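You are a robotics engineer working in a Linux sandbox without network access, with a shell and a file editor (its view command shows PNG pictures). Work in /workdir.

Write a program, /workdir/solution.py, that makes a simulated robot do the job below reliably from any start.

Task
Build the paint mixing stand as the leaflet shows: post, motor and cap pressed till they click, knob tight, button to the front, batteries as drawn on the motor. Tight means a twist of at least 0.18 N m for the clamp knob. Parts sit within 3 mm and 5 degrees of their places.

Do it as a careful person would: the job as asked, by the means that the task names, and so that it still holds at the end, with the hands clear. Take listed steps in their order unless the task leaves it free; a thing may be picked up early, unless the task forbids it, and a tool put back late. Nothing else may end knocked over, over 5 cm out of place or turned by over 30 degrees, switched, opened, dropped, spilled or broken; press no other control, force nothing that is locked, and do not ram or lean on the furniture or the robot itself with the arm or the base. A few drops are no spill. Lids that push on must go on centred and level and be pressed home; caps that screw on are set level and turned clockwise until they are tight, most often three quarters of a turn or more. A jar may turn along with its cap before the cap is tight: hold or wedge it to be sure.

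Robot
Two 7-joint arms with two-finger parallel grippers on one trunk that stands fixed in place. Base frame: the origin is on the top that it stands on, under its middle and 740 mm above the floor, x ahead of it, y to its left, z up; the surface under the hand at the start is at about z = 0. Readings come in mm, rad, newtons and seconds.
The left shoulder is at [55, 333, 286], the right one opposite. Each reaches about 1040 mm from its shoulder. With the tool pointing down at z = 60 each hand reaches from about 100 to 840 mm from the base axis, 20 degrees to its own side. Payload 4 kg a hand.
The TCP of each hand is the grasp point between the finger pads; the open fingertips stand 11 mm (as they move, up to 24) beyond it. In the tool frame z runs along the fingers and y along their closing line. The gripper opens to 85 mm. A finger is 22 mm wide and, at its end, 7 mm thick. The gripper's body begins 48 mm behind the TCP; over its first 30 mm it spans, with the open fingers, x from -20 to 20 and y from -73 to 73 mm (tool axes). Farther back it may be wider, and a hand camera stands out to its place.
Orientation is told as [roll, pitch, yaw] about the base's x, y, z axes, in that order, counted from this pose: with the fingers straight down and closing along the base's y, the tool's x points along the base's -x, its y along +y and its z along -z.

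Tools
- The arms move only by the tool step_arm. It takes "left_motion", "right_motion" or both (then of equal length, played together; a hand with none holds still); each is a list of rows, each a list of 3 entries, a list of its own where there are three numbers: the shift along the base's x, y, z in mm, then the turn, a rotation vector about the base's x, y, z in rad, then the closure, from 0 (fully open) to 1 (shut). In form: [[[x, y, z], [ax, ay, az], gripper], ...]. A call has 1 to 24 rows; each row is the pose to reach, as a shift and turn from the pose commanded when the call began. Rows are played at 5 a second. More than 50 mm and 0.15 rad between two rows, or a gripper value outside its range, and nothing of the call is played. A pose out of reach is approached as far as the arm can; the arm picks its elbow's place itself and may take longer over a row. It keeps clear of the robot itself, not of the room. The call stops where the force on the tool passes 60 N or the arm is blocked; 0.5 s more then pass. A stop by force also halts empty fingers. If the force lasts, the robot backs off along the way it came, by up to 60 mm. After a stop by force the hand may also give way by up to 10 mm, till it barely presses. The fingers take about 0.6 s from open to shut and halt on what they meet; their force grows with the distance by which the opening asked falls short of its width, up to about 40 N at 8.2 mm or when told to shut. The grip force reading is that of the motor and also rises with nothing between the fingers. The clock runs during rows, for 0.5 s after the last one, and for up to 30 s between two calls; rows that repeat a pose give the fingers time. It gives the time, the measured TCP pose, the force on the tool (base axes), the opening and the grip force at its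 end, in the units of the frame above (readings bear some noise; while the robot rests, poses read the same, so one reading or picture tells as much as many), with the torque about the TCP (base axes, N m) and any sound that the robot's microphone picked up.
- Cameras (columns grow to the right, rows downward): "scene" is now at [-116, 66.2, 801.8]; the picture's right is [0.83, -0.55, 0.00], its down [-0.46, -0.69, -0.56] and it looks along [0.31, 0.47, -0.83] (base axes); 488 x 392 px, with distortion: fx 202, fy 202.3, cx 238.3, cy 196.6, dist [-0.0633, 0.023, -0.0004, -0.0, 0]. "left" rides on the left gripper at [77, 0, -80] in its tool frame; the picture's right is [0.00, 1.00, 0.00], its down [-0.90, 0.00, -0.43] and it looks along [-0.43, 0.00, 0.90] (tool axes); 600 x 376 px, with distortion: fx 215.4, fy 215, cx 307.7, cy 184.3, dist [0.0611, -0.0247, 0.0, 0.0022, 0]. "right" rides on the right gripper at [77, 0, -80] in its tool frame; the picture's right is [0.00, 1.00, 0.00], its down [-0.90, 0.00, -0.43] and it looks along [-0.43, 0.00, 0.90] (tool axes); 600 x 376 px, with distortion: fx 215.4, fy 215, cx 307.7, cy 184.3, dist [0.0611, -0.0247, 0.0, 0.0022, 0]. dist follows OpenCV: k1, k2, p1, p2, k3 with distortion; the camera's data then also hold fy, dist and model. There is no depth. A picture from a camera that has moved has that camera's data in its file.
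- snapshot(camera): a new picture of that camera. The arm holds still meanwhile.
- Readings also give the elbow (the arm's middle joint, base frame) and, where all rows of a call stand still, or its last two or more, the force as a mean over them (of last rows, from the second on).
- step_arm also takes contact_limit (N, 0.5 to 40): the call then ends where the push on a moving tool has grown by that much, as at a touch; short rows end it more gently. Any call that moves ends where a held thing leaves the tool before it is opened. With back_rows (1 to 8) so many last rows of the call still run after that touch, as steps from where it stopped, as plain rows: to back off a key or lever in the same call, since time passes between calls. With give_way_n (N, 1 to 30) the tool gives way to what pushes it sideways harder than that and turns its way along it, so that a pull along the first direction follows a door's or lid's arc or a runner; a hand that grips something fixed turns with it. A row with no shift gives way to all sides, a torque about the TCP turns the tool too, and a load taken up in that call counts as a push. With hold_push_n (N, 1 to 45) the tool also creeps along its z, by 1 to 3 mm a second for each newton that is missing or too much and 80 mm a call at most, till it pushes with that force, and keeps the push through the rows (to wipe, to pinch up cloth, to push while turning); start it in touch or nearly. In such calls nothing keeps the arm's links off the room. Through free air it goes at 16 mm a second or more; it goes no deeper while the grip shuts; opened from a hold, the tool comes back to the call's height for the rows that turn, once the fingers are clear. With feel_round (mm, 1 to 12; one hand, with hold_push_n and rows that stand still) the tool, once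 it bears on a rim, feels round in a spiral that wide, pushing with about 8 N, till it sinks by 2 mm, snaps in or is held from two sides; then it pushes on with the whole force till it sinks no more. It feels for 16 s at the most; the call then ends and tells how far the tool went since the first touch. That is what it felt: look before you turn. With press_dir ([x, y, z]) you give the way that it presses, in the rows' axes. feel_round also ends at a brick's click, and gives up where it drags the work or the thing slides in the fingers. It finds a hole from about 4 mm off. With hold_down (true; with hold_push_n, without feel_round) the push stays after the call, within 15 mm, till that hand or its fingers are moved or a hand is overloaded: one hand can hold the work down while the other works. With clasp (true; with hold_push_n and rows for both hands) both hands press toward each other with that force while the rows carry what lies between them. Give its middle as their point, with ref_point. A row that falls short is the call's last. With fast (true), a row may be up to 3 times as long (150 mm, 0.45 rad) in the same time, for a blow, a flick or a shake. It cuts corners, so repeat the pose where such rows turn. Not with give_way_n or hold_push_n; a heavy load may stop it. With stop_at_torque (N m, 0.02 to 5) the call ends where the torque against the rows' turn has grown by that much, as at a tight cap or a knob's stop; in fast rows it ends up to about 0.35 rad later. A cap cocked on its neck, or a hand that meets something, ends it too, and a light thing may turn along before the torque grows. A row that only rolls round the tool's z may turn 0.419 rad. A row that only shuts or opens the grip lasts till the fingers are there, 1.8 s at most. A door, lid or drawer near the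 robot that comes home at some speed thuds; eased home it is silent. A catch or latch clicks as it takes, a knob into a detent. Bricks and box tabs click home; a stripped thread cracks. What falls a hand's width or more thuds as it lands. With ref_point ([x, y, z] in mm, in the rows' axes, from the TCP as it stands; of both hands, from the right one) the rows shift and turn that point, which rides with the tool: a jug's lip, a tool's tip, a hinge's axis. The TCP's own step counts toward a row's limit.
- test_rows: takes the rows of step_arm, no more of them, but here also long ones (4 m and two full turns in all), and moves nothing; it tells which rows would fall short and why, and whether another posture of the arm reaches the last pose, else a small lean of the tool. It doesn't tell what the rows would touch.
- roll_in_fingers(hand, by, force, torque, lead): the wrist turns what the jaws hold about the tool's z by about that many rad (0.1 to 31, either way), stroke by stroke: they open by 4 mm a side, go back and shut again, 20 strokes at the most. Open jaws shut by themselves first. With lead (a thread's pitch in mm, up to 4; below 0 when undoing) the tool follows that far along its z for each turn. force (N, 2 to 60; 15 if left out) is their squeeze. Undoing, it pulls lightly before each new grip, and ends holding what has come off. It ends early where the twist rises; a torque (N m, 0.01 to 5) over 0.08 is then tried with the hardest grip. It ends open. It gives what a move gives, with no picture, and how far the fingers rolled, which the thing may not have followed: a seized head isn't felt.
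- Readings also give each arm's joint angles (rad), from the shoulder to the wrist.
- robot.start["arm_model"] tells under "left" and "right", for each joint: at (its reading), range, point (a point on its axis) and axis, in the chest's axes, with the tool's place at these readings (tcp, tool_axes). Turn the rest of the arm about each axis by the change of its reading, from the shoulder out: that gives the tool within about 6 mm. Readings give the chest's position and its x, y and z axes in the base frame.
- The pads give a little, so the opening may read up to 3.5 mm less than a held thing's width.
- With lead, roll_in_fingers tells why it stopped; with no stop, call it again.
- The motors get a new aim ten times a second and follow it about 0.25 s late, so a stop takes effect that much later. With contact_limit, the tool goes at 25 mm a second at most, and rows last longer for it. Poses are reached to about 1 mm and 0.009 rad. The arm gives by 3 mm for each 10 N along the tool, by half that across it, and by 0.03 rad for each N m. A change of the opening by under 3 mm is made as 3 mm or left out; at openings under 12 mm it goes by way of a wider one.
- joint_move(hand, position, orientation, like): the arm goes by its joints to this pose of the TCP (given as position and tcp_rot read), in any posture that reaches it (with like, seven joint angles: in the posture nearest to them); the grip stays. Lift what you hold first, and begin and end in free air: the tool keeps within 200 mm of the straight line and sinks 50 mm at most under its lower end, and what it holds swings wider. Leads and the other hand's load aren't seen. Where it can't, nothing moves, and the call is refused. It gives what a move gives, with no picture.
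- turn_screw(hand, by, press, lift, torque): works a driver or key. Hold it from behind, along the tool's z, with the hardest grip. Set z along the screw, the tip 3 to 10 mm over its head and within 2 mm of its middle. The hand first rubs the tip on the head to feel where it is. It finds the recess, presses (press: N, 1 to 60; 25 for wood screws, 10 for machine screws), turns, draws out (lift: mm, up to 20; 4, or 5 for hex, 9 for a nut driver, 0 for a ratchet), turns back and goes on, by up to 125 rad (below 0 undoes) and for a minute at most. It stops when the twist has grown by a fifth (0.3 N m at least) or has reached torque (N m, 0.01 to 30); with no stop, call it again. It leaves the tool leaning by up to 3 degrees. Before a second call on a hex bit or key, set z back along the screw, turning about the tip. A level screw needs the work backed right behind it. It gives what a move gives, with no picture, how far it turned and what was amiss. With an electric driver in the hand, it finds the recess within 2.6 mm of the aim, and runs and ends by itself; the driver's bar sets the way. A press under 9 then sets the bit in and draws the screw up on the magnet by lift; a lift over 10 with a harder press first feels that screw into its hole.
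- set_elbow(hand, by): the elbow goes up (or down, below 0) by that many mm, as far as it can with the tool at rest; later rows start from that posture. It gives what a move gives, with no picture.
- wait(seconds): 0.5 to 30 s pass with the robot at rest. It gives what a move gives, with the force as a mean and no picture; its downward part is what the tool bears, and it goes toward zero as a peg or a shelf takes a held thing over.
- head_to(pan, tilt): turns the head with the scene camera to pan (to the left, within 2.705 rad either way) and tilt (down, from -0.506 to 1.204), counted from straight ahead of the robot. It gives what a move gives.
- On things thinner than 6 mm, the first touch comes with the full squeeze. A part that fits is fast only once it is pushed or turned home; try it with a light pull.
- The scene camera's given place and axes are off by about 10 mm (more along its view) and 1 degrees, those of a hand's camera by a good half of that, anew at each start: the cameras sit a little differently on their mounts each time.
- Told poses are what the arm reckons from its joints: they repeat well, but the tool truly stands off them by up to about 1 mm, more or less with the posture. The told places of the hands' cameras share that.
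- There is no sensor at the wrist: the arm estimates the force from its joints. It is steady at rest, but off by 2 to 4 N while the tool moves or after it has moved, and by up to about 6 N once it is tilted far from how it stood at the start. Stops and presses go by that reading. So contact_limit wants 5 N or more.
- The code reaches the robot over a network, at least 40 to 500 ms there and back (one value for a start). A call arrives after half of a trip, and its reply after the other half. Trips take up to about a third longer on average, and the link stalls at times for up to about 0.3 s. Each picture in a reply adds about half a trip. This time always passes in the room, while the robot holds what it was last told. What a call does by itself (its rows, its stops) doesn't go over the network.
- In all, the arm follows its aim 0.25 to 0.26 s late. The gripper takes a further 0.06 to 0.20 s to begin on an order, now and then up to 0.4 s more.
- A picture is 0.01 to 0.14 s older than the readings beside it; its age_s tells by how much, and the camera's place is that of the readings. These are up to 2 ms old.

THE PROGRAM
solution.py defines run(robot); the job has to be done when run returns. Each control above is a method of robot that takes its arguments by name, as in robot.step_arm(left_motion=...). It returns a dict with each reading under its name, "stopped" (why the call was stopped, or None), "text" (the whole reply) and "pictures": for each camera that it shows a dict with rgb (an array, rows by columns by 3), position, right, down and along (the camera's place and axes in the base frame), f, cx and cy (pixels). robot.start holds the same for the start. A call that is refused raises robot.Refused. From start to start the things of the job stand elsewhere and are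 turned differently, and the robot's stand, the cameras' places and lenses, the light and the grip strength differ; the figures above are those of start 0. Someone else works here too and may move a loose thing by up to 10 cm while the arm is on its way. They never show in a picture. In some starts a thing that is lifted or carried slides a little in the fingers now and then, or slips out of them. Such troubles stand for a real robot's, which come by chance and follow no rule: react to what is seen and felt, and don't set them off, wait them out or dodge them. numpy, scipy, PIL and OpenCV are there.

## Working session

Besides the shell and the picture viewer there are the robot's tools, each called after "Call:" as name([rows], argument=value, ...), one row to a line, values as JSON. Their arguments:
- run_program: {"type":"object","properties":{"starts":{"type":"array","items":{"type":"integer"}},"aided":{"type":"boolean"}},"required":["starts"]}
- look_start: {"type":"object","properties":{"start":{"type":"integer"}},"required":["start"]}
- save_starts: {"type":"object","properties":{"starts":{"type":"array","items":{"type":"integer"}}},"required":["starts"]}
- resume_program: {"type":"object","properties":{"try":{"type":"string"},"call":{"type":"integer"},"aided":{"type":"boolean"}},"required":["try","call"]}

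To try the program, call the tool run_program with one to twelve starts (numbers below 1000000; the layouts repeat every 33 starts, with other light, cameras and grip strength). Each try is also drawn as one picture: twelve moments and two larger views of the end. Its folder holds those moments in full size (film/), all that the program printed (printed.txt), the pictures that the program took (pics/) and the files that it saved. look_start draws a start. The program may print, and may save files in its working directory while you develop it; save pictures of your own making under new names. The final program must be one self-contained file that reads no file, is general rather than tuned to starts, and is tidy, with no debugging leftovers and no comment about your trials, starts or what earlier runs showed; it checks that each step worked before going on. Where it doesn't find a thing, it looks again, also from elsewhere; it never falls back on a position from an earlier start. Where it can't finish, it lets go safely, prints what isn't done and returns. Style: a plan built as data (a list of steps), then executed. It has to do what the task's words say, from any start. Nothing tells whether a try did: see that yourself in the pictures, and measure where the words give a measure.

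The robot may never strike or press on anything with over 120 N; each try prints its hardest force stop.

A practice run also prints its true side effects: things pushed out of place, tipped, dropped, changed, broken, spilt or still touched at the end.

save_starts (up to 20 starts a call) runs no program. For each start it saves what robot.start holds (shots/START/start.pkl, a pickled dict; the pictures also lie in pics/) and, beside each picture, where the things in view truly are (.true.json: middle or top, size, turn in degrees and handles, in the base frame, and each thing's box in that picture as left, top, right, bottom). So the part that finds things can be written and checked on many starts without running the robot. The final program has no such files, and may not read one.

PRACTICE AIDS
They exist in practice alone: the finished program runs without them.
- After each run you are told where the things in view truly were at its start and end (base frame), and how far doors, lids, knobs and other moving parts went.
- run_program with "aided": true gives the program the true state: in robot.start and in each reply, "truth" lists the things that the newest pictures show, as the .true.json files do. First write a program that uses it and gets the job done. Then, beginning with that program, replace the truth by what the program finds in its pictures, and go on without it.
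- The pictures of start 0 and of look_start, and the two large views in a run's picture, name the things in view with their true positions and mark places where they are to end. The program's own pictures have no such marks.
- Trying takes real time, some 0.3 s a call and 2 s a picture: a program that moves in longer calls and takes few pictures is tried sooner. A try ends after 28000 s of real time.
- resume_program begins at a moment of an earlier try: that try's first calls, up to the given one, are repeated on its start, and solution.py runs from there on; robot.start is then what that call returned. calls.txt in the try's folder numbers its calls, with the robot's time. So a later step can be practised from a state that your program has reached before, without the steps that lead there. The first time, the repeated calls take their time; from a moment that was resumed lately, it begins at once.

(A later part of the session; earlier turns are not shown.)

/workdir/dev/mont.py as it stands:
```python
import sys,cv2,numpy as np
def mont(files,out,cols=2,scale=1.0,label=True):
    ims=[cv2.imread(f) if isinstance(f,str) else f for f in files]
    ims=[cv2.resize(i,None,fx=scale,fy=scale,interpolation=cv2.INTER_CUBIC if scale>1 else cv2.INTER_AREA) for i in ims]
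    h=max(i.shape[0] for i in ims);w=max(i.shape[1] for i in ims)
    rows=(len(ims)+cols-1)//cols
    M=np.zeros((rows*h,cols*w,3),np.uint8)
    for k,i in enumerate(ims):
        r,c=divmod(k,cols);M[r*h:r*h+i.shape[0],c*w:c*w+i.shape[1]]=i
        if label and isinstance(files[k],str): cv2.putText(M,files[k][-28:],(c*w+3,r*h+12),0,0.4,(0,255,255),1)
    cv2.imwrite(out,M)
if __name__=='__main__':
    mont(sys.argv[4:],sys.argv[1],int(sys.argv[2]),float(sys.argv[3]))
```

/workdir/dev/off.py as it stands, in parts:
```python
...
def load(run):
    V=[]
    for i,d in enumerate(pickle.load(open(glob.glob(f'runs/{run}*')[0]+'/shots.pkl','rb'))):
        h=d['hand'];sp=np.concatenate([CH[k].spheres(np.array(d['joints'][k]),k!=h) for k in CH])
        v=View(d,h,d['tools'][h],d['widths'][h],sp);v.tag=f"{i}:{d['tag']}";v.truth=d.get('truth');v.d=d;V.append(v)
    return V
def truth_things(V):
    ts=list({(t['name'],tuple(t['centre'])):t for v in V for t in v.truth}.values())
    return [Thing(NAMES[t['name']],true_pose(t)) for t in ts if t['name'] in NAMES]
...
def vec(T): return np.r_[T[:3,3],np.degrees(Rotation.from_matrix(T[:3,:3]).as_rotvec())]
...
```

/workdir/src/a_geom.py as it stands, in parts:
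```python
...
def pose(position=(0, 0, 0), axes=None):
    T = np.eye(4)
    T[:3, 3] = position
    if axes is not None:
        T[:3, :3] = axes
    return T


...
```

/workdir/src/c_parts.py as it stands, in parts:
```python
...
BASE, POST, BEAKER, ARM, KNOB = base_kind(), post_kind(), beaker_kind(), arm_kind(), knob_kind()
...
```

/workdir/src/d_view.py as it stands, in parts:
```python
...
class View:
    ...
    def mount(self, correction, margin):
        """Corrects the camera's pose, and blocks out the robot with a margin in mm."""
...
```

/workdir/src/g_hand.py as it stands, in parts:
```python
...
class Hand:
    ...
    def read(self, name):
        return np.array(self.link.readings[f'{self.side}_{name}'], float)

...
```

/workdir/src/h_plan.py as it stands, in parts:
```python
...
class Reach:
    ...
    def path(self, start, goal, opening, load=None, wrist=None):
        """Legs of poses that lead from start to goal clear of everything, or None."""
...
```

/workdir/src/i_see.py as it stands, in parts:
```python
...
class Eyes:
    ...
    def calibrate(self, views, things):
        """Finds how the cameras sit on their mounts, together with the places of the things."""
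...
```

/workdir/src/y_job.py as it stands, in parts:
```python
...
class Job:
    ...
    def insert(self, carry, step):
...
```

Call:
run_program(starts=[0,1,2,3,4,5,6,7,8,9,10,11], aided=true)

```text
start 0: the program ran to its end; ended at 122 s after 53 calls; force stops 0; side effects: none; picture: runs/016_start0/film.png
truly, at the start (base frame, mm): green mixing beaker middle [149.0, 617.0, 39.0], turned 14.0 degrees; mixer arm middle [89.0, 434.0, 10.0], turned -165.0 degrees; long whisk middle [378.0, 159.0, 101.0], turned -86.0 degrees; red-tipped battery middle [157.0, 247.0, 25.0], turned -3.0 degrees; red-tipped battery middle [375.0, 211.0, 31.0], turned -86.0 degrees; square post middle [384.0, 611.0, 68.0], turned -93.0 degrees; clamp knob middle [358.0, 666.0, 10.0], turned -85.0 degrees; mixer motor middle [272.0, 593.0, 19.0], turned 44.0 degrees; battery cap middle [229.0, 142.0, 12.0], turned -164.0 degrees; blue spinner arm middle [335.0, -5.0, 13.0], turned 0.0 degrees; orange spinner arm middle [335.0, 60.0, 13.0], turned 0.0 degrees; spinner leaflet middle [569.0, -140.0, 133.0], turned -90.0 degrees; spinner base middle [310.0, -140.0, 40.0], turned -90.0 degrees; whisk holder middle [375.0, 206.0, 74.0], turned -86.0 degrees; canvas peg middle [185.0, 5.0, 15.0], turned -90.0 degrees; thrust ring middle [195.0, -55.0, 6.0], turned -90.0 degrees
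truly, at the end (base frame, mm): green mixing beaker middle [149.0, 617.0, 39.0], turned 14.0 degrees; mixer arm middle [89.0, 434.0, 10.0], turned -165.0 degrees; long whisk middle [378.0, 159.0, 101.0], turned -86.0 degrees; red-tipped battery middle [157.0, 247.0, 25.0], turned -3.0 degrees; red-tipped battery middle [375.0, 211.0, 31.0], turned -86.0 degrees; square post middle [384.0, 611.0, 68.0], turned -93.0 degrees; clamp knob middle [358.0, 666.0, 10.0], turned -85.0 degrees; mixer motor middle [272.0, 593.0, 19.0], turned 44.0 degrees; battery cap middle [229.0, 142.0, 12.0], turned -164.0 degrees; mixer stand base middle [295.0, 425.0, 24.0], turned -90.0 degrees; whisk holder middle [375.0, 206.0, 74.0], turned -86.0 degrees; mixer leaflet middle [533.0, 341.0, 133.0], turned -91.0 degrees; canvas peg middle [185.0, 60.0, 15.0], turned -90.0 degrees; orange spinner arm middle [335.0, 60.0, 13.0], turned 0.0 degrees; canvas peg middle [185.0, 5.0, 15.0], turned -90.0 degrees; blue spinner arm middle [335.0, -5.0, 13.0], turned 0.0 degrees
calibrated None {'left': array([[1., 0., 0., 0.],
       [0., 1., 0., 0.],
       [0., 0., 1., 0.],
       [0., 0., 0., 1.]]), 'right': array([[1., 0., 0., 0.],
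       [0., 1., 0., 0.],
       [0., 0., 1., 0.],
       [0., 0., 0., 1.]])}

start 1: the program ran to its end; ended at 143 s after 57 calls; force stops 0; side effects: none; picture: runs/016_start1/film.png
truly, at the start (base frame, mm): green mixing beaker middle [119.0, -166.0, 39.0], turned -75.0 degrees; mixer arm middle [168.0, 220.0, 10.0], turned 103.0 degrees; long whisk middle [369.0, -117.0, 101.0], turned -103.0 degrees; red-tipped battery middle [213.0, 9.0, 25.0], turned -68.0 degrees; red-tipped battery middle [381.0, -67.0, 31.0], turned -103.0 degrees; square post middle [389.0, 273.0, 68.0], turned -64.0 degrees; clamp knob middle [313.0, 354.0, 10.0], turned -98.0 degrees; mixer motor middle [287.0, 283.0, 19.0], turned -33.0 degrees; battery cap middle [233.0, -60.0, 12.0], turned 40.0 degrees; whisk holder middle [379.0, -71.0, 74.0], turned -103.0 degrees; mixer leaflet middle [554.0, 115.0, 133.0], turned -94.0 degrees; orange spinner arm middle [335.0, -240.0, 13.0], turned 0.0 degrees; blue spinner arm middle [335.0, -305.0, 13.0], turned 0.0 degrees; mixer stand base middle [295.0, 124.0, 24.0], turned -90.0 degrees; spinner leaflet middle [569.0, -440.0, 133.0], turned -90.0 degrees; canvas peg middle [185.0, -240.0, 15.0], turned -90.0 degrees
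truly, at the end (base frame, mm): green mixing beaker middle [119.0, -166.0, 39.0], turned -75.0 degrees; mixer arm middle [168.0, 220.0, 10.0], turned 103.0 degrees; long whisk middle [369.0, -117.0, 101.0], turned -103.0 degrees; red-tipped battery middle [213.0, 9.0, 25.0], turned -68.0 degrees; red-tipped battery middle [381.0, -67.0, 31.0], turned -103.0 degrees; square post middle [389.0, 273.0, 68.0], turned -64.0 degrees; clamp knob middle [313.0, 354.0, 10.0], turned -98.0 degrees; mixer motor middle [287.0, 283.0, 19.0], turned -33.0 degrees; battery cap middle [233.0, -60.0, 12.0], turned 40.0 degrees; mixer stand base middle [295.0, 124.0, 24.0], turned -90.0 degrees; mixer leaflet middle [554.0, 115.0, 133.0], turned -94.0 degrees; whisk holder middle [379.0, -71.0, 74.0], turned -103.0 degrees; orange spinner arm middle [335.0, -240.0, 13.0], turned 0.0 degrees; canvas peg middle [185.0, -240.0, 15.0], turned -90.0 degrees
calibrated None {'left': array([[1., 0., 0., 0.],
       [0., 1., 0., 0.],
       [0., 0., 1., 0.],
       [0., 0., 0., 1.]]), 'right': array([[1., 0., 0., 0.],
       [0., 1., 0., 0.],
       [0., 0., 1., 0.],
       [0., 0., 0., 1.]])}

start 2: the program ran to its end; ended at 161 s after 60 calls; force stops 0; side effects: none; picture: runs/016_start2/film.png
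truly, at the start (base frame, mm): green mixing beaker middle [188.0, -34.0, 39.0], turned -20.0 degrees; mixer arm middle [160.0, 193.0, 10.0], turned 100.0 degrees; long whisk middle [302.0, -115.0, 101.0], turned -91.0 degrees; red-tipped battery middle [366.0, -55.0, 25.0], turned 158.0 degrees; red-tipped battery middle [303.0, -63.0, 31.0], turned -91.0 degrees; square post middle [400.0, 345.0, 68.0], turned -122.0 degrees; clamp knob middle [280.0, 340.0, 10.0], turned -74.0 degrees; mixer motor middle [273.0, 275.0, 19.0], turned 95.0 degrees; battery cap middle [186.0, -151.0, 12.0], turned -70.0 degrees; mixer leaflet middle [544.0, 58.0, 133.0], turned -80.0 degrees; whisk holder middle [303.0, -68.0, 74.0], turned -91.0 degrees; orange spinner arm middle [335.0, -240.0, 13.0], turned 0.0 degrees; mixer stand base middle [295.0, 124.0, 24.0], turned -90.0 degrees; blue spinner arm middle [335.0, -305.0, 13.0], turned 0.0 degrees; spinner leaflet middle [569.0, -440.0, 133.0], turned -90.0 degrees; canvas peg middle [185.0, -240.0, 15.0], turned -90.0 degrees
truly, at the end (base frame, mm): green mixing beaker middle [188.0, -34.0, 39.0], turned -20.0 degrees; mixer arm middle [160.0, 193.0, 10.0], turned 100.0 degrees; long whisk middle [302.0, -115.0, 101.0], turned -91.0 degrees; red-tipped battery middle [366.0, -55.0, 25.0], turned 158.0 degrees; red-tipped battery middle [303.0, -63.0, 31.0], turned -91.0 degrees; square post middle [400.0, 345.0, 68.0], turned -122.0 degrees; clamp knob middle [280.0, 340.0, 10.0], turned -74.0 degrees; mixer motor middle [273.0, 275.0, 19.0], turned 95.0 degrees; battery cap middle [186.0, -151.0, 12.0], turned -70.0 degrees; mixer stand base middle [295.0, 124.0, 24.0], turned -90.0 degrees; mixer leaflet middle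 [544.0, 58.0, 133.0], turned -80.0 degrees; whisk holder middle [303.0, -68.0, 74.0], turned -91.0 degrees; orange spinner arm middle [335.0, -240.0, 13.0], turned 0.0 degrees; canvas peg middle [185.0, -240.0, 15.0], turned -90.0 degrees; blue spinner arm middle [335.0, -305.0, 13.0], turned 0.0 degrees
calibrated None {'left': array([[1., 0., 0., 0.],
       [0., 1., 0., 0.],
       [0., 0., 1., 0.],
       [0., 0., 0., 1.]]), 'right': array([[1., 0., 0., 0.],
       [0., 1., 0., 0.],
       [0., 0., 1., 0.],
       [0., 0., 0., 1.]])}

start 3: the program ran to its end; ended at 137 s after 54 calls; force stops 0; side effects: none; picture: runs/016_start3/film.png
truly, at the start (base frame, mm): green mixing beaker middle [245.0, -24.0, 39.0], turned -10.0 degrees; mixer arm middle [136.0, 48.0, 10.0], turned 73.0 degrees; long whisk middle [347.0, -132.0, 101.0], turned -89.0 degrees; red-tipped battery middle [153.0, 284.0, 25.0], turned -4.0 degrees; red-tipped battery middle [346.0, -80.0, 31.0], turned -89.0 degrees; square post middle [452.0, 366.0, 68.0], turned -90.0 degrees; clamp knob middle [205.0, 339.0, 10.0], turned -105.0 degrees; mixer motor middle [299.0, 283.0, 19.0], turned -148.0 degrees; battery cap middle [159.0, -132.0, 12.0], turned -20.0 degrees; mixer leaflet middle [531.0, 90.0, 133.0], turned -79.0 degrees; whisk holder middle [346.0, -85.0, 74.0], turned -89.0 degrees; orange spinner arm middle [335.0, -240.0, 13.0], turned 0.0 degrees; mixer stand base middle [295.0, 124.0, 24.0], turned -90.0 degrees; blue spinner arm middle [335.0, -305.0, 13.0], turned 0.0 degrees; spinner leaflet middle [569.0, -440.0, 133.0], turned -90.0 degrees; canvas peg middle [185.0, -240.0, 15.0], turned -90.0 degrees
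truly, at the end (base frame, mm): green mixing beaker middle [245.0, -24.0, 39.0], turned -10.0 degrees; mixer arm middle [136.0, 48.0, 10.0], turned 73.0 degrees; long whisk middle [347.0, -132.0, 101.0], turned -89.0 degrees; red-tipped battery middle [153.0, 284.0, 25.0], turned -4.0 degrees; red-tipped battery middle [346.0, -80.0, 31.0], turned -89.0 degrees; square post middle [452.0, 366.0, 68.0], turned -90.0 degrees; clamp knob middle [205.0, 339.0, 10.0], turned -105.0 degrees; mixer motor middle [299.0, 283.0, 19.0], turned -148.0 degrees; battery cap middle [159.0, -132.0, 12.0], turned -20.0 degrees; mixer stand base middle [295.0, 124.0, 24.0], turned -90.0 degrees; mixer leaflet middle [531.0, 90.0, 133.0], turned -79.0 degrees; whisk holder middle [346.0, -85.0, 74.0], turned -89.0 degrees; orange spinner arm middle [335.0, -240.0, 13.0], turned 0.0 degrees; canvas peg middle [185.0, -240.0, 15.0], turned -90.0 degrees; blue spinner arm middle [335.0, -305.0, 13.0], turned 0.0 degrees
calibrated None {'left': array([[1., 0., 0., 0.],
       [0., 1., 0., 0.],
       [0., 0., 1., 0.],
       [0., 0., 0., 1.]]), 'right': array([[1., 0., 0., 0.],
       [0., 1., 0., 0.],
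       [0., 0., 1., 0.],
       [0., 0., 0., 1.]])}

start 4: the program ran to its end; ended at 129 s after 59 calls; force stops 0; side effects: none; picture: runs/016_start4/film.png
truly, at the start (base frame, mm): green mixing beaker middle [92.0, 137.0, 39.0], turned 30.0 degrees; mixer arm middle [188.0, 209.0, 10.0], turned -88.0 degrees; long whisk middle [323.0, -40.0, 101.0], turned -103.0 degrees; red-tipped battery middle [146.0, 366.0, 25.0], turned 104.0 degrees; red-tipped battery middle [335.0, 11.0, 31.0], turned -103.0 degrees; square post middle [396.0, 365.0, 14.0], turned -94.0 degrees; clamp knob middle [203.0, 321.0, 10.0], turned -109.0 degrees; mixer motor middle [204.0, 398.0, 51.0], turned -127.0 degrees; battery cap middle [247.0, -76.0, 12.0], turned -77.0 degrees; whisk holder middle [334.0, 6.0, 74.0], turned -103.0 degrees; orange spinner arm middle [335.0, -140.0, 13.0], turned 0.0 degrees; mixer leaflet middle [575.0, 192.0, 133.0], turned -92.0 degrees; blue spinner arm middle [335.0, -205.0, 13.0], turned 0.0 degrees; mixer stand base middle [295.0, 225.0, 24.0], turned -90.0 degrees; canvas peg middle [185.0, -140.0, 15.0], turned -90.0 degrees; canvas peg middle [185.0, -195.0, 15.0], turned -90.0 degrees
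truly, at the end (base frame, mm): green mixing beaker middle [92.0, 137.0, 39.0], turned 30.0 degrees; mixer arm middle [188.0, 209.0, 10.0], turned -88.0 degrees; long whisk middle [323.0, -40.0, 101.0], turned -103.0 degrees; red-tipped battery middle [146.0, 366.0, 25.0], turned 104.0 degrees; red-tipped battery middle [335.0, 11.0, 31.0], turned -103.0 degrees; square post middle [396.0, 365.0, 14.0], turned -94.0 degrees; clamp knob middle [203.0, 321.0, 10.0], turned -109.0 degrees; mixer motor middle [204.0, 398.0, 51.0], turned -127.0 degrees; battery cap middle [247.0, -76.0, 12.0], turned -77.0 degrees; mixer stand base middle [295.0, 225.0, 24.0], turned -90.0 degrees; mixer leaflet middle [575.0, 192.0, 133.0], turned -92.0 degrees; whisk holder middle [334.0, 6.0, 74.0], turned -103.0 degrees; orange spinner arm middle [335.0, -140.0, 13.0], turned 0.0 degrees; canvas peg middle [185.0, -140.0, 15.0], turned -90.0 degrees; blue spinner arm middle [335.0, -205.0, 13.0], turned 0.0 degrees
calibrated None {'left': array([[1., 0., 0., 0.],
       [0., 1., 0., 0.],
       [0., 0., 1., 0.],
       [0., 0., 0., 1.]]), 'right': array([[1., 0., 0., 0.],
       [0., 1., 0., 0.],
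       [0., 0., 1., 0.],
       [0., 0., 0., 1.]])}

start 5: the program ran to its end; ended at 124 s after 56 calls; force stops 0; side effects: none; picture: runs/016_start5/film.png
truly, at the start (base frame, mm): green mixing beaker middle [181.0, 312.0, 39.0], turned 70.0 degrees; mixer arm middle [116.0, 620.0, 10.0], turned 150.0 degrees; long whisk middle [421.0, 194.0, 101.0], turned -82.0 degrees; red-tipped battery middle [85.0, 435.0, 25.0], turned -14.0 degrees; red-tipped battery middle [414.0, 246.0, 31.0], turned -82.0 degrees; square post middle [236.0, 661.0, 68.0], turned -106.0 degrees; mixer motor middle [163.0, 478.0, 51.0], turned -118.0 degrees; battery cap middle [234.0, 215.0, 12.0], turned -122.0 degrees; blue spinner arm middle [335.0, -5.0, 13.0], turned 0.0 degrees; orange spinner arm middle [335.0, 60.0, 13.0], turned 0.0 degrees; spinner leaflet middle [569.0, -140.0, 133.0], turned -90.0 degrees; spinner base middle [310.0, -140.0, 40.0], turned -90.0 degrees; canvas peg middle [185.0, 5.0, 15.0], turned -90.0 degrees; canvas peg middle [185.0, 60.0, 15.0], turned -90.0 degrees; thrust ring middle [195.0, -55.0, 6.0], turned -90.0 degrees; whisk holder middle [414.0, 241.0, 74.0], turned -82.0 degrees
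truly, at the end (base frame, mm): green mixing beaker middle [181.0, 312.0, 39.0], turned 70.0 degrees; mixer arm middle [116.0, 620.0, 10.0], turned 150.0 degrees; long whisk middle [421.0, 194.0, 101.0], turned -82.0 degrees; red-tipped battery middle [85.0, 435.0, 25.0], turned -14.0 degrees; red-tipped battery middle [414.0, 246.0, 31.0], turned -82.0 degrees; square post middle [236.0, 661.0, 68.0], turned -106.0 degrees; clamp knob middle [323.0, 656.0, 10.0], turned 143.0 degrees; mixer motor middle [163.0, 478.0, 51.0], turned -118.0 degrees; battery cap middle [234.0, 215.0, 12.0], turned -122.0 degrees; mixer stand base middle [295.0, 424.0, 24.0], turned -90.0 degrees; whisk holder middle [414.0, 241.0, 74.0], turned -82.0 degrees; mixer leaflet middle [577.0, 429.0, 133.0], turned -90.0 degrees; orange spinner arm middle [335.0, 60.0, 13.0], turned 0.0 degrees; canvas peg middle [185.0, 60.0, 15.0], turned -90.0 degrees; blue spinner arm middle [335.0, -5.0, 13.0], turned 0.0 degrees; canvas peg middle [185.0, 5.0, 15.0], turned -90.0 degrees
calibrated None {'left': array([[1., 0., 0., 0.],
       [0., 1., 0., 0.],
       [0., 0., 1., 0.],
       [0., 0., 0., 1.]]), 'right': array([[1., 0., 0., 0.],
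       [0., 1., 0., 0.],
       [0., 0., 1., 0.],
       [0., 0., 0., 1.]])}

start 6: the program ran to its end; ended at 144 s after 57 calls; force stops 0; side effects: none; picture: runs/016_start6/film.png
truly, at the start (base frame, mm): green mixing beaker middle [402.0, 132.0, 39.0], turned -5.0 degrees; mixer arm middle [69.0, 167.0, 10.0], turned 56.0 degrees; long whisk middle [327.0, -148.0, 101.0], turned -94.0 degrees; red-tipped battery middle [262.0, -24.0, 25.0], turned 51.0 degrees; red-tipped battery middle [330.0, -97.0, 31.0], turned -94.0 degrees; square post middle [355.0, 315.0, 14.0], turned 103.0 degrees; clamp knob middle [242.0, 356.0, 10.0], turned -72.0 degrees; mixer motor middle [242.0, 277.0, 19.0], turned -84.0 degrees; battery cap middle [110.0, 19.0, 12.0], turned -106.0 degrees; whisk holder middle [330.0, -102.0, 74.0], turned -94.0 degrees; mixer leaflet middle [555.0, 106.0, 133.0], turned -88.0 degrees; orange spinner arm middle [335.0, -240.0, 13.0], turned 0.0 degrees; mixer stand base middle [295.0, 124.0, 24.0], turned -90.0 degrees; blue spinner arm middle [335.0, -305.0, 13.0], turned 0.0 degrees; canvas peg middle [185.0, -240.0, 15.0], turned -90.0 degrees
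truly, at the end (base frame, mm): green mixing beaker middle [402.0, 132.0, 39.0], turned -5.0 degrees; mixer arm middle [69.0, 167.0, 10.0], turned 56.0 degrees; long whisk middle [327.0, -148.0, 101.0], turned -94.0 degrees; red-tipped battery middle [262.0, -24.0, 25.0], turned 51.0 degrees; red-tipped battery middle [330.0, -97.0, 31.0], turned -94.0 degrees; square post middle [355.0, 315.0, 14.0], turned 103.0 degrees; clamp knob middle [242.0, 356.0, 10.0], turned -72.0 degrees; mixer motor middle [242.0, 277.0, 19.0], turned -84.0 degrees; battery cap middle [110.0, 19.0, 12.0], turned -106.0 degrees; mixer stand base middle [295.0, 124.0, 24.0], turned -90.0 degrees; mixer leaflet middle [555.0, 106.0, 133.0], turned -88.0 degrees; whisk holder middle [330.0, -102.0, 74.0], turned -94.0 degrees; orange spinner arm middle [335.0, -240.0, 13.0], turned 0.0 degrees; canvas peg middle [185.0, -240.0, 15.0], turned -90.0 degrees
calibrated None {'left': array([[1., 0., 0., 0.],
       [0., 1., 0., 0.],
       [0., 0., 1., 0.],
       [0., 0., 0., 1.]]), 'right': array([[1., 0., 0., 0.],
       [0., 1., 0., 0.],
       [0., 0., 1., 0.],
       [0., 0., 0., 1.]])}

start 7: the program ran to its end; ended at 123 s after 55 calls; force stops 0; side effects: none; picture: runs/016_start7/film.png
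truly, at the start (base frame, mm): green mixing beaker middle [121.0, -37.0, 39.0], turned -116.0 degrees; mixer arm middle [121.0, 132.0, 10.0], turned -146.0 degrees; long whisk middle [343.0, -147.0, 101.0], turned -110.0 degrees; red-tipped battery middle [426.0, 133.0, 25.0], turned -121.0 degrees; red-tipped battery middle [361.0, -98.0, 31.0], turned -110.0 degrees; square post middle [413.0, 379.0, 13.0], turned 115.0 degrees; clamp knob middle [309.0, 384.0, 10.0], turned -96.0 degrees; mixer motor middle [265.0, 281.0, 19.0], turned -109.0 degrees; battery cap middle [199.0, -142.0, 12.0], turned 138.0 degrees; mixer leaflet middle [569.0, 120.0, 133.0], turned -90.0 degrees; whisk holder middle [359.0, -103.0, 74.0], turned -110.0 degrees; orange spinner arm middle [335.0, -240.0, 13.0], turned 0.0 degrees; blue spinner arm middle [335.0, -305.0, 13.0], turned 0.0 degrees; mixer stand base middle [295.0, 125.0, 24.0], turned -90.0 degrees; spinner leaflet middle [569.0, -440.0, 133.0], turned -90.0 degrees; canvas peg middle [185.0, -240.0, 15.0], turned -90.0 degrees
truly, at the end (base frame, mm): green mixing beaker middle [121.0, -37.0, 39.0], turned -116.0 degrees; mixer arm middle [121.0, 132.0, 10.0], turned -146.0 degrees; long whisk middle [343.0, -147.0, 101.0], turned -110.0 degrees; red-tipped battery middle [426.0, 133.0, 25.0], turned -121.0 degrees; red-tipped battery middle [361.0, -98.0, 31.0], turned -110.0 degrees; square post middle [413.0, 379.0, 13.0], turned 115.0 degrees; clamp knob middle [309.0, 384.0, 10.0], turned -96.0 degrees; mixer motor middle [265.0, 281.0, 19.0], turned -109.0 degrees; battery cap middle [199.0, -142.0, 12.0], turned 138.0 degrees; mixer stand base middle [295.0, 125.0, 24.0], turned -90.0 degrees; mixer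 leaflet middle [569.0, 120.0, 133.0], turned -90.0 degrees; whisk holder middle [359.0, -103.0, 74.0], turned -110.0 degrees; orange spinner arm middle [335.0, -240.0, 13.0], turned 0.0 degrees; canvas peg middle [185.0, -240.0, 15.0], turned -90.0 degrees
calibrated None {'left': array([[1., 0., 0., 0.],
       [0., 1., 0., 0.],
       [0., 0., 1., 0.],
       [0., 0., 0., 1.]]), 'right': array([[1., 0., 0., 0.],
       [0., 1., 0., 0.],
       [0., 0., 1., 0.],
       [0., 0., 0., 1.]])}

start 8: the program ran to its end; ended at 138 s after 57 calls; force stops 0; side effects: none; picture: runs/016_start8/film.png
truly, at the start (base frame, mm): green mixing beaker middle [410.0, 264.0, 39.0], turned 77.0 degrees; mixer arm middle [22.0, 488.0, 10.0], turned -9.0 degrees; long whisk middle [366.0, 46.0, 101.0], turned -91.0 degrees; red-tipped battery middle [165.0, 369.0, 25.0], turned -47.0 degrees; red-tipped battery middle [367.0, 98.0, 31.0], turned -91.0 degrees; square post middle [420.0, 534.0, 68.0], turned -89.0 degrees; clamp knob middle [223.0, 566.0, 10.0], turned -63.0 degrees; mixer motor middle [262.0, 467.0, 19.0], turned -111.0 degrees; battery cap middle [276.0, 63.0, 12.0], turned -67.0 degrees; whisk holder middle [366.0, 93.0, 74.0], turned -91.0 degrees; orange spinner arm middle [335.0, -40.0, 13.0], turned 0.0 degrees; blue spinner arm middle [335.0, -105.0, 13.0], turned 0.0 degrees; canvas peg middle [185.0, -40.0, 15.0], turned -90.0 degrees; mixer leaflet middle [571.0, 290.0, 133.0], turned -89.0 degrees; canvas peg middle [185.0, -95.0, 15.0], turned -90.0 degrees; mixer stand base middle [295.0, 324.0, 24.0], turned -90.0 degrees
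truly, at the end (base frame, mm): green mixing beaker middle [410.0, 264.0, 39.0], turned 77.0 degrees; mixer arm middle [22.0, 488.0, 10.0], turned -9.0 degrees; long whisk middle [366.0, 46.0, 101.0], turned -91.0 degrees; red-tipped battery middle [165.0, 369.0, 25.0], turned -47.0 degrees; red-tipped battery middle [367.0, 98.0, 31.0], turned -91.0 degrees; square post middle [420.0, 534.0, 68.0], turned -89.0 degrees; clamp knob middle [223.0, 566.0, 10.0], turned -63.0 degrees; mixer motor middle [262.0, 467.0, 19.0], turned -111.0 degrees; battery cap middle [276.0, 63.0, 12.0], turned -67.0 degrees; mixer stand base middle [295.0, 324.0, 24.0], turned -90.0 degrees; whisk holder middle [366.0, 93.0, 74.0], turned -91.0 degrees; mixer leaflet middle [571.0, 290.0, 133.0], turned -89.0 degrees; orange spinner arm middle [335.0, -40.0, 13.0], turned 0.0 degrees; canvas peg middle [185.0, -40.0, 15.0], turned -90.0 degrees; blue spinner arm middle [335.0, -105.0, 13.0], turned 0.0 degrees; canvas peg middle [185.0, -95.0, 15.0], turned -90.0 degrees
calibrated None {'left': array([[1., 0., 0., 0.],
       [0., 1., 0., 0.],
       [0., 0., 1., 0.],
       [0., 0., 0., 1.]]), 'right': array([[1., 0., 0., 0.],
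       [0., 1., 0., 0.],
       [0., 0., 1., 0.],
       [0., 0., 0., 1.]])}

start 9: the program ran to its end; ended at 131 s after 53 calls; force stops 0; side effects: none; picture: runs/016_start9/film.png
truly, at the start (base frame, mm): green mixing beaker middle [398.0, 14.0, 39.0], turned 6.0 degrees; mixer arm middle [56.0, 198.0, 10.0], turned -76.0 degrees; long whisk middle [336.0, -158.0, 101.0], turned -111.0 degrees; red-tipped battery middle [188.0, -2.0, 25.0], turned -127.0 degrees; red-tipped battery middle [354.0, -109.0, 31.0], turned -111.0 degrees; square post middle [406.0, 255.0, 14.0], turned -105.0 degrees; clamp knob middle [157.0, 311.0, 10.0], turned -129.0 degrees; mixer motor middle [246.0, 276.0, 19.0], turned 146.0 degrees; battery cap middle [207.0, -144.0, 12.0], turned -68.0 degrees; mixer leaflet middle [569.0, 120.0, 133.0], turned -90.0 degrees; mixer stand base middle [295.0, 124.0, 24.0], turned -90.0 degrees; spinner leaflet middle [569.0, -440.0, 133.0], turned -90.0 degrees; whisk holder middle [353.0, -114.0, 74.0], turned -111.0 degrees; orange spinner arm middle [335.0, -240.0, 13.0], turned 0.0 degrees; blue spinner arm middle [335.0, -305.0, 13.0], turned 0.0 degrees; spinner base middle [310.0, -440.0, 40.0], turned -90.0 degrees
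truly, at the end (base frame, mm): green mixing beaker middle [398.0, 14.0, 39.0], turned 6.0 degrees; mixer arm middle [56.0, 198.0, 10.0], turned -76.0 degrees; long whisk middle [336.0, -158.0, 101.0], turned -111.0 degrees; red-tipped battery middle [188.0, -2.0, 25.0], turned -127.0 degrees; red-tipped battery middle [354.0, -109.0, 31.0], turned -111.0 degrees; square post middle [406.0, 255.0, 14.0], turned -105.0 degrees; clamp knob middle [157.0, 311.0, 10.0], turned -129.0 degrees; mixer motor middle [246.0, 276.0, 19.0], turned 146.0 degrees; battery cap middle [207.0, -144.0, 12.0], turned -68.0 degrees; mixer stand base middle [295.0, 124.0, 24.0], turned -90.0 degrees; mixer leaflet middle [569.0, 120.0, 133.0], turned -90.0 degrees; whisk holder middle [353.0, -114.0, 74.0], turned -111.0 degrees; orange spinner arm middle [335.0, -240.0, 13.0], turned 0.0 degrees; canvas peg middle [185.0, -240.0, 15.0], turned -90.0 degrees
calibrated None {'left': array([[1., 0., 0., 0.],
       [0., 1., 0., 0.],
       [0., 0., 1., 0.],
       [0., 0., 0., 1.]]), 'right': array([[1., 0., 0., 0.],
       [0., 1., 0., 0.],
       [0., 0., 1., 0.],
       [0., 0., 0., 1.]])}

start 10: the program ran to its end; ended at 142 s after 58 calls; force stops 0; side effects: none; picture: runs/016_start10/film.png
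truly, at the start (base frame, mm): green mixing beaker middle [412.0, 134.0, 39.0], turned -134.0 degrees; mixer arm middle [63.0, 233.0, 10.0], turned 1.0 degrees; long whisk middle [376.0, -122.0, 101.0], turned -84.0 degrees; red-tipped battery middle [281.0, -132.0, 25.0], turned -157.0 degrees; red-tipped battery middle [371.0, -70.0, 31.0], turned -84.0 degrees; square post middle [371.0, 345.0, 68.0], turned -86.0 degrees; clamp knob middle [348.0, 289.0, 10.0], turned 33.0 degrees; mixer motor middle [196.0, 303.0, 19.0], turned -39.0 degrees; battery cap middle [145.0, -62.0, 12.0], turned 15.0 degrees; mixer leaflet middle [571.0, 140.0, 133.0], turned -91.0 degrees; whisk holder middle [372.0, -75.0, 74.0], turned -84.0 degrees; orange spinner arm middle [335.0, -240.0, 13.0], turned 0.0 degrees; blue spinner arm middle [335.0, -305.0, 13.0], turned 0.0 degrees; spinner leaflet middle [569.0, -440.0, 133.0], turned -90.0 degrees; mixer stand base middle [295.0, 125.0, 24.0], turned -90.0 degrees; canvas peg middle [185.0, -240.0, 15.0], turned -90.0 degrees
truly, at the end (base frame, mm): green mixing beaker middle [412.0, 134.0, 39.0], turned -134.0 degrees; mixer arm middle [63.0, 233.0, 10.0], turned 1.0 degrees; long whisk middle [376.0, -122.0, 101.0], turned -84.0 degrees; red-tipped battery middle [281.0, -132.0, 25.0], turned -157.0 degrees; red-tipped battery middle [371.0, -70.0, 31.0], turned -84.0 degrees; square post middle [371.0, 345.0, 68.0], turned -86.0 degrees; clamp knob middle [348.0, 289.0, 10.0], turned 33.0 degrees; mixer motor middle [196.0, 303.0, 19.0], turned -39.0 degrees; battery cap middle [145.0, -62.0, 12.0], turned 15.0 degrees; mixer stand base middle [295.0, 125.0, 24.0], turned -90.0 degrees; mixer leaflet middle [571.0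, 140.0, 133.0], turned -91.0 degrees; whisk holder middle [372.0, -75.0, 74.0], turned -84.0 degrees; orange spinner arm middle [335.0, -240.0, 13.0], turned 0.0 degrees; canvas peg middle [185.0, -240.0, 15.0], turned -90.0 degrees
calibrated None {'left': array([[1., 0., 0., 0.],
       [0., 1., 0., 0.],
       [0., 0., 1., 0.],
       [0., 0., 0., 1.]]), 'right': array([[1., 0., 0., 0.],
       [0., 1., 0., 0.],
       [0., 0., 1., 0.],
       [0., 0., 0., 1.]])}

start 11: the program ran to its end; ended at 116 s after 55 calls; force stops 0; side effects: none; picture: runs/016_start11/film.png
truly, at the start (base frame, mm): green mixing beaker middle [171.0, 318.0, 39.0], turned -107.0 degrees; mixer arm middle [123.0, 501.0, 10.0], turned -112.0 degrees; long whisk middle [367.0, 190.0, 101.0], turned -91.0 degrees; red-tipped battery middle [246.0, 231.0, 25.0], turned 27.0 degrees; red-tipped battery middle [368.0, 242.0, 31.0], turned -91.0 degrees; square post middle [384.0, 622.0, 68.0], turned -102.0 degrees; clamp knob middle [158.0, 658.0, 10.0], turned -68.0 degrees; mixer motor middle [225.0, 578.0, 51.0], turned -94.0 degrees; battery cap middle [239.0, 142.0, 12.0], turned -110.0 degrees; blue spinner arm middle [335.0, -5.0, 13.0], turned 0.0 degrees; orange spinner arm middle [335.0, 60.0, 13.0], turned 0.0 degrees; spinner leaflet middle [569.0, -140.0, 133.0], turned -90.0 degrees; spinner base middle [310.0, -140.0, 40.0], turned -90.0 degrees; whisk holder middle [368.0, 237.0, 74.0], turned -91.0 degrees; canvas peg middle [185.0, 5.0, 15.0], turned -90.0 degrees; canvas peg middle [185.0, 60.0, 15.0], turned -90.0 degrees
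truly, at the end (base frame, mm): green mixing beaker middle [171.0, 318.0, 39.0], turned -107.0 degrees; mixer arm middle [123.0, 501.0, 10.0], turned -112.0 degrees; long whisk middle [367.0, 190.0, 101.0], turned -91.0 degrees; red-tipped battery middle [246.0, 231.0, 25.0], turned 27.0 degrees; red-tipped battery middle [368.0, 242.0, 31.0], turned -91.0 degrees; square post middle [384.0, 622.0, 68.0], turned -102.0 degrees; clamp knob middle [158.0, 658.0, 10.0], turned -68.0 degrees; mixer motor middle [225.0, 578.0, 51.0], turned -94.0 degrees; battery cap middle [239.0, 142.0, 12.0], turned -110.0 degrees; mixer stand base middle [295.0, 424.0, 24.0], turned -90.0 degrees; whisk holder middle [368.0, 237.0, 74.0], turned -91.0 degrees; mixer leaflet middle [554.0, 474.0, 133.0], turned -97.0 degrees; orange spinner arm middle [335.0, 60.0, 13.0], turned 0.0 degrees; canvas peg middle [185.0, 60.0, 15.0], turned -90.0 degrees; blue spinner arm middle [335.0, -5.0, 13.0], turned 0.0 degrees; canvas peg middle [185.0, 5.0, 15.0], turned -90.0 degrees
calibrated None {'left': array([[1., 0., 0., 0.],
       [0., 1., 0., 0.],
       [0., 0., 1., 0.],
       [0., 0., 0., 1.]]), 'right': array([[1., 0., 0., 0.],
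       [0., 1., 0., 0.],
       [0., 0., 1., 0.],
       [0., 0., 0., 1.]])}
```

```bash
cd /workdir && cat > dev/k1.py <<'E'
exec(open('dev/off.py').read())
for run in eval(sys.argv[1]):
    V=load(run);ts=truth_things(V)
    ts=[t for t in ts if not (t.kind is POST and t.pose[2,2]<.5)]
    e=Eyes(None,[]);e.mounts={'left':np.eye(4),'right':np.eye(4)}
    for v in V: v.mount(np.eye(4),8)
    t0=time.time();s=e.calibrate(V,ts)
    print(run,len(V),'%.2f'%s,vec(e.mounts['left']),vec(e.mounts['right']),'%.0fs'%(time.time()-t0),flush=True)
    pickle.dump((e.mounts,[(t.kind.name,t.pose) for t in ts]),open(f'dev/cal_{run}.pkl','wb'))
E
sed -i "s#glob.glob(f'runs/{run}\*')\[0\]#sorted(glob.glob(f'runs/{run}*'))[0]#" dev/off.py
python dev/k1.py "['016_start%d'%i for i in range(6)]" > /tmp/a.txt & python dev/k1.py "['016_start%d'%i for i in range(6,12)]" > /tmp/b.txt; wait; cat /tmp/a.txt /tmp/b.txt; python - <<'E'
import sys,pickle,cv2,numpy as np
sys.path.insert(0,'dev')
from mont import mont
ims=[]
for s in range(12):
    S=pickle.load(open(f'runs/016_start{s}/shots.pkl','rb'))
    im=np.ascontiguousarray(S[12]['rgb'][:,:,::-1]);cv2.putText(im,str(s),(3,14),0,0.5,(0,255,255),1);ims.append(im)
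mont(ims,'dev/m.png',3)
E
```

```text
016_start0 20 0.80 [ 2.42 -4.74 -1.99  0.04 -0.05  0.41] [  3.12  -0.11 -13.43  -0.22  -0.2    0.23] 2s
016_start1 20 0.82 [ 0.69 -1.22  4.48  0.14  0.32  0.38] [ 2.29  0.07 -7.56 -0.01 -0.3  -0.06] 2s
016_start2 20 0.82 [ 1.66  1.28  4.88  0.4  -0.04  0.2 ] [  3.41  -0.52 -10.07  -0.31  -0.45   0.19] 2s
016_start3 20 0.79 [ 1.38 -2.29  4.94 -0.13 -0.58 -0.44] [  1.76   5.73 -13.48   0.03   0.3   -0.11] 2s
016_start4 20 0.80 [-4.33  0.05 -2.37 -0.32  0.52  0.56] [ 1.48  1.6   4.11 -0.14 -0.03 -0.48] 2s
016_start5 20 0.74 [ 3.94 -1.79  5.72  0.02 -0.4   0.31] [ 0.17  3.54 17.01  0.12 -0.03  0.27] 2s
016_start6 20 0.77 [-4.21  0.49 -3.76 -0.08  0.21 -0.35] [-1.71 -1.76 -4.53  0.25  0.7  -0.02] 2s
016_start7 20 0.82 [-2.6   2.15  6.68  0.47  0.16  0.41] [-1.77  2.86 -2.76 -0.16 -0.48 -0.21] 2s
016_start8 20 0.80 [ -5.95  -6.78 -11.12   0.02  -0.25   0.11] [ 3.25 -4.18 -6.22 -0.18 -0.29 -0.28] 2s
016_start9 20 0.78 [-4.36 -8.71 -4.12  0.39  0.15  0.03] [-1.93  6.01 15.43  0.15 -0.34  0.06] 2s
016_start10 20 0.76 [ 2.82 -1.46  3.09 -0.28 -0.09  0.08] [-0.3   1.65  2.28  0.09 -0.68 -0.29] 2s
016_start11 20 0.77 [-7.58 -7.17  6.24 -0.66 -0.36  0.44] [-2.63  0.12 -6.03  0.32  0.16 -0.26] 2s
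```

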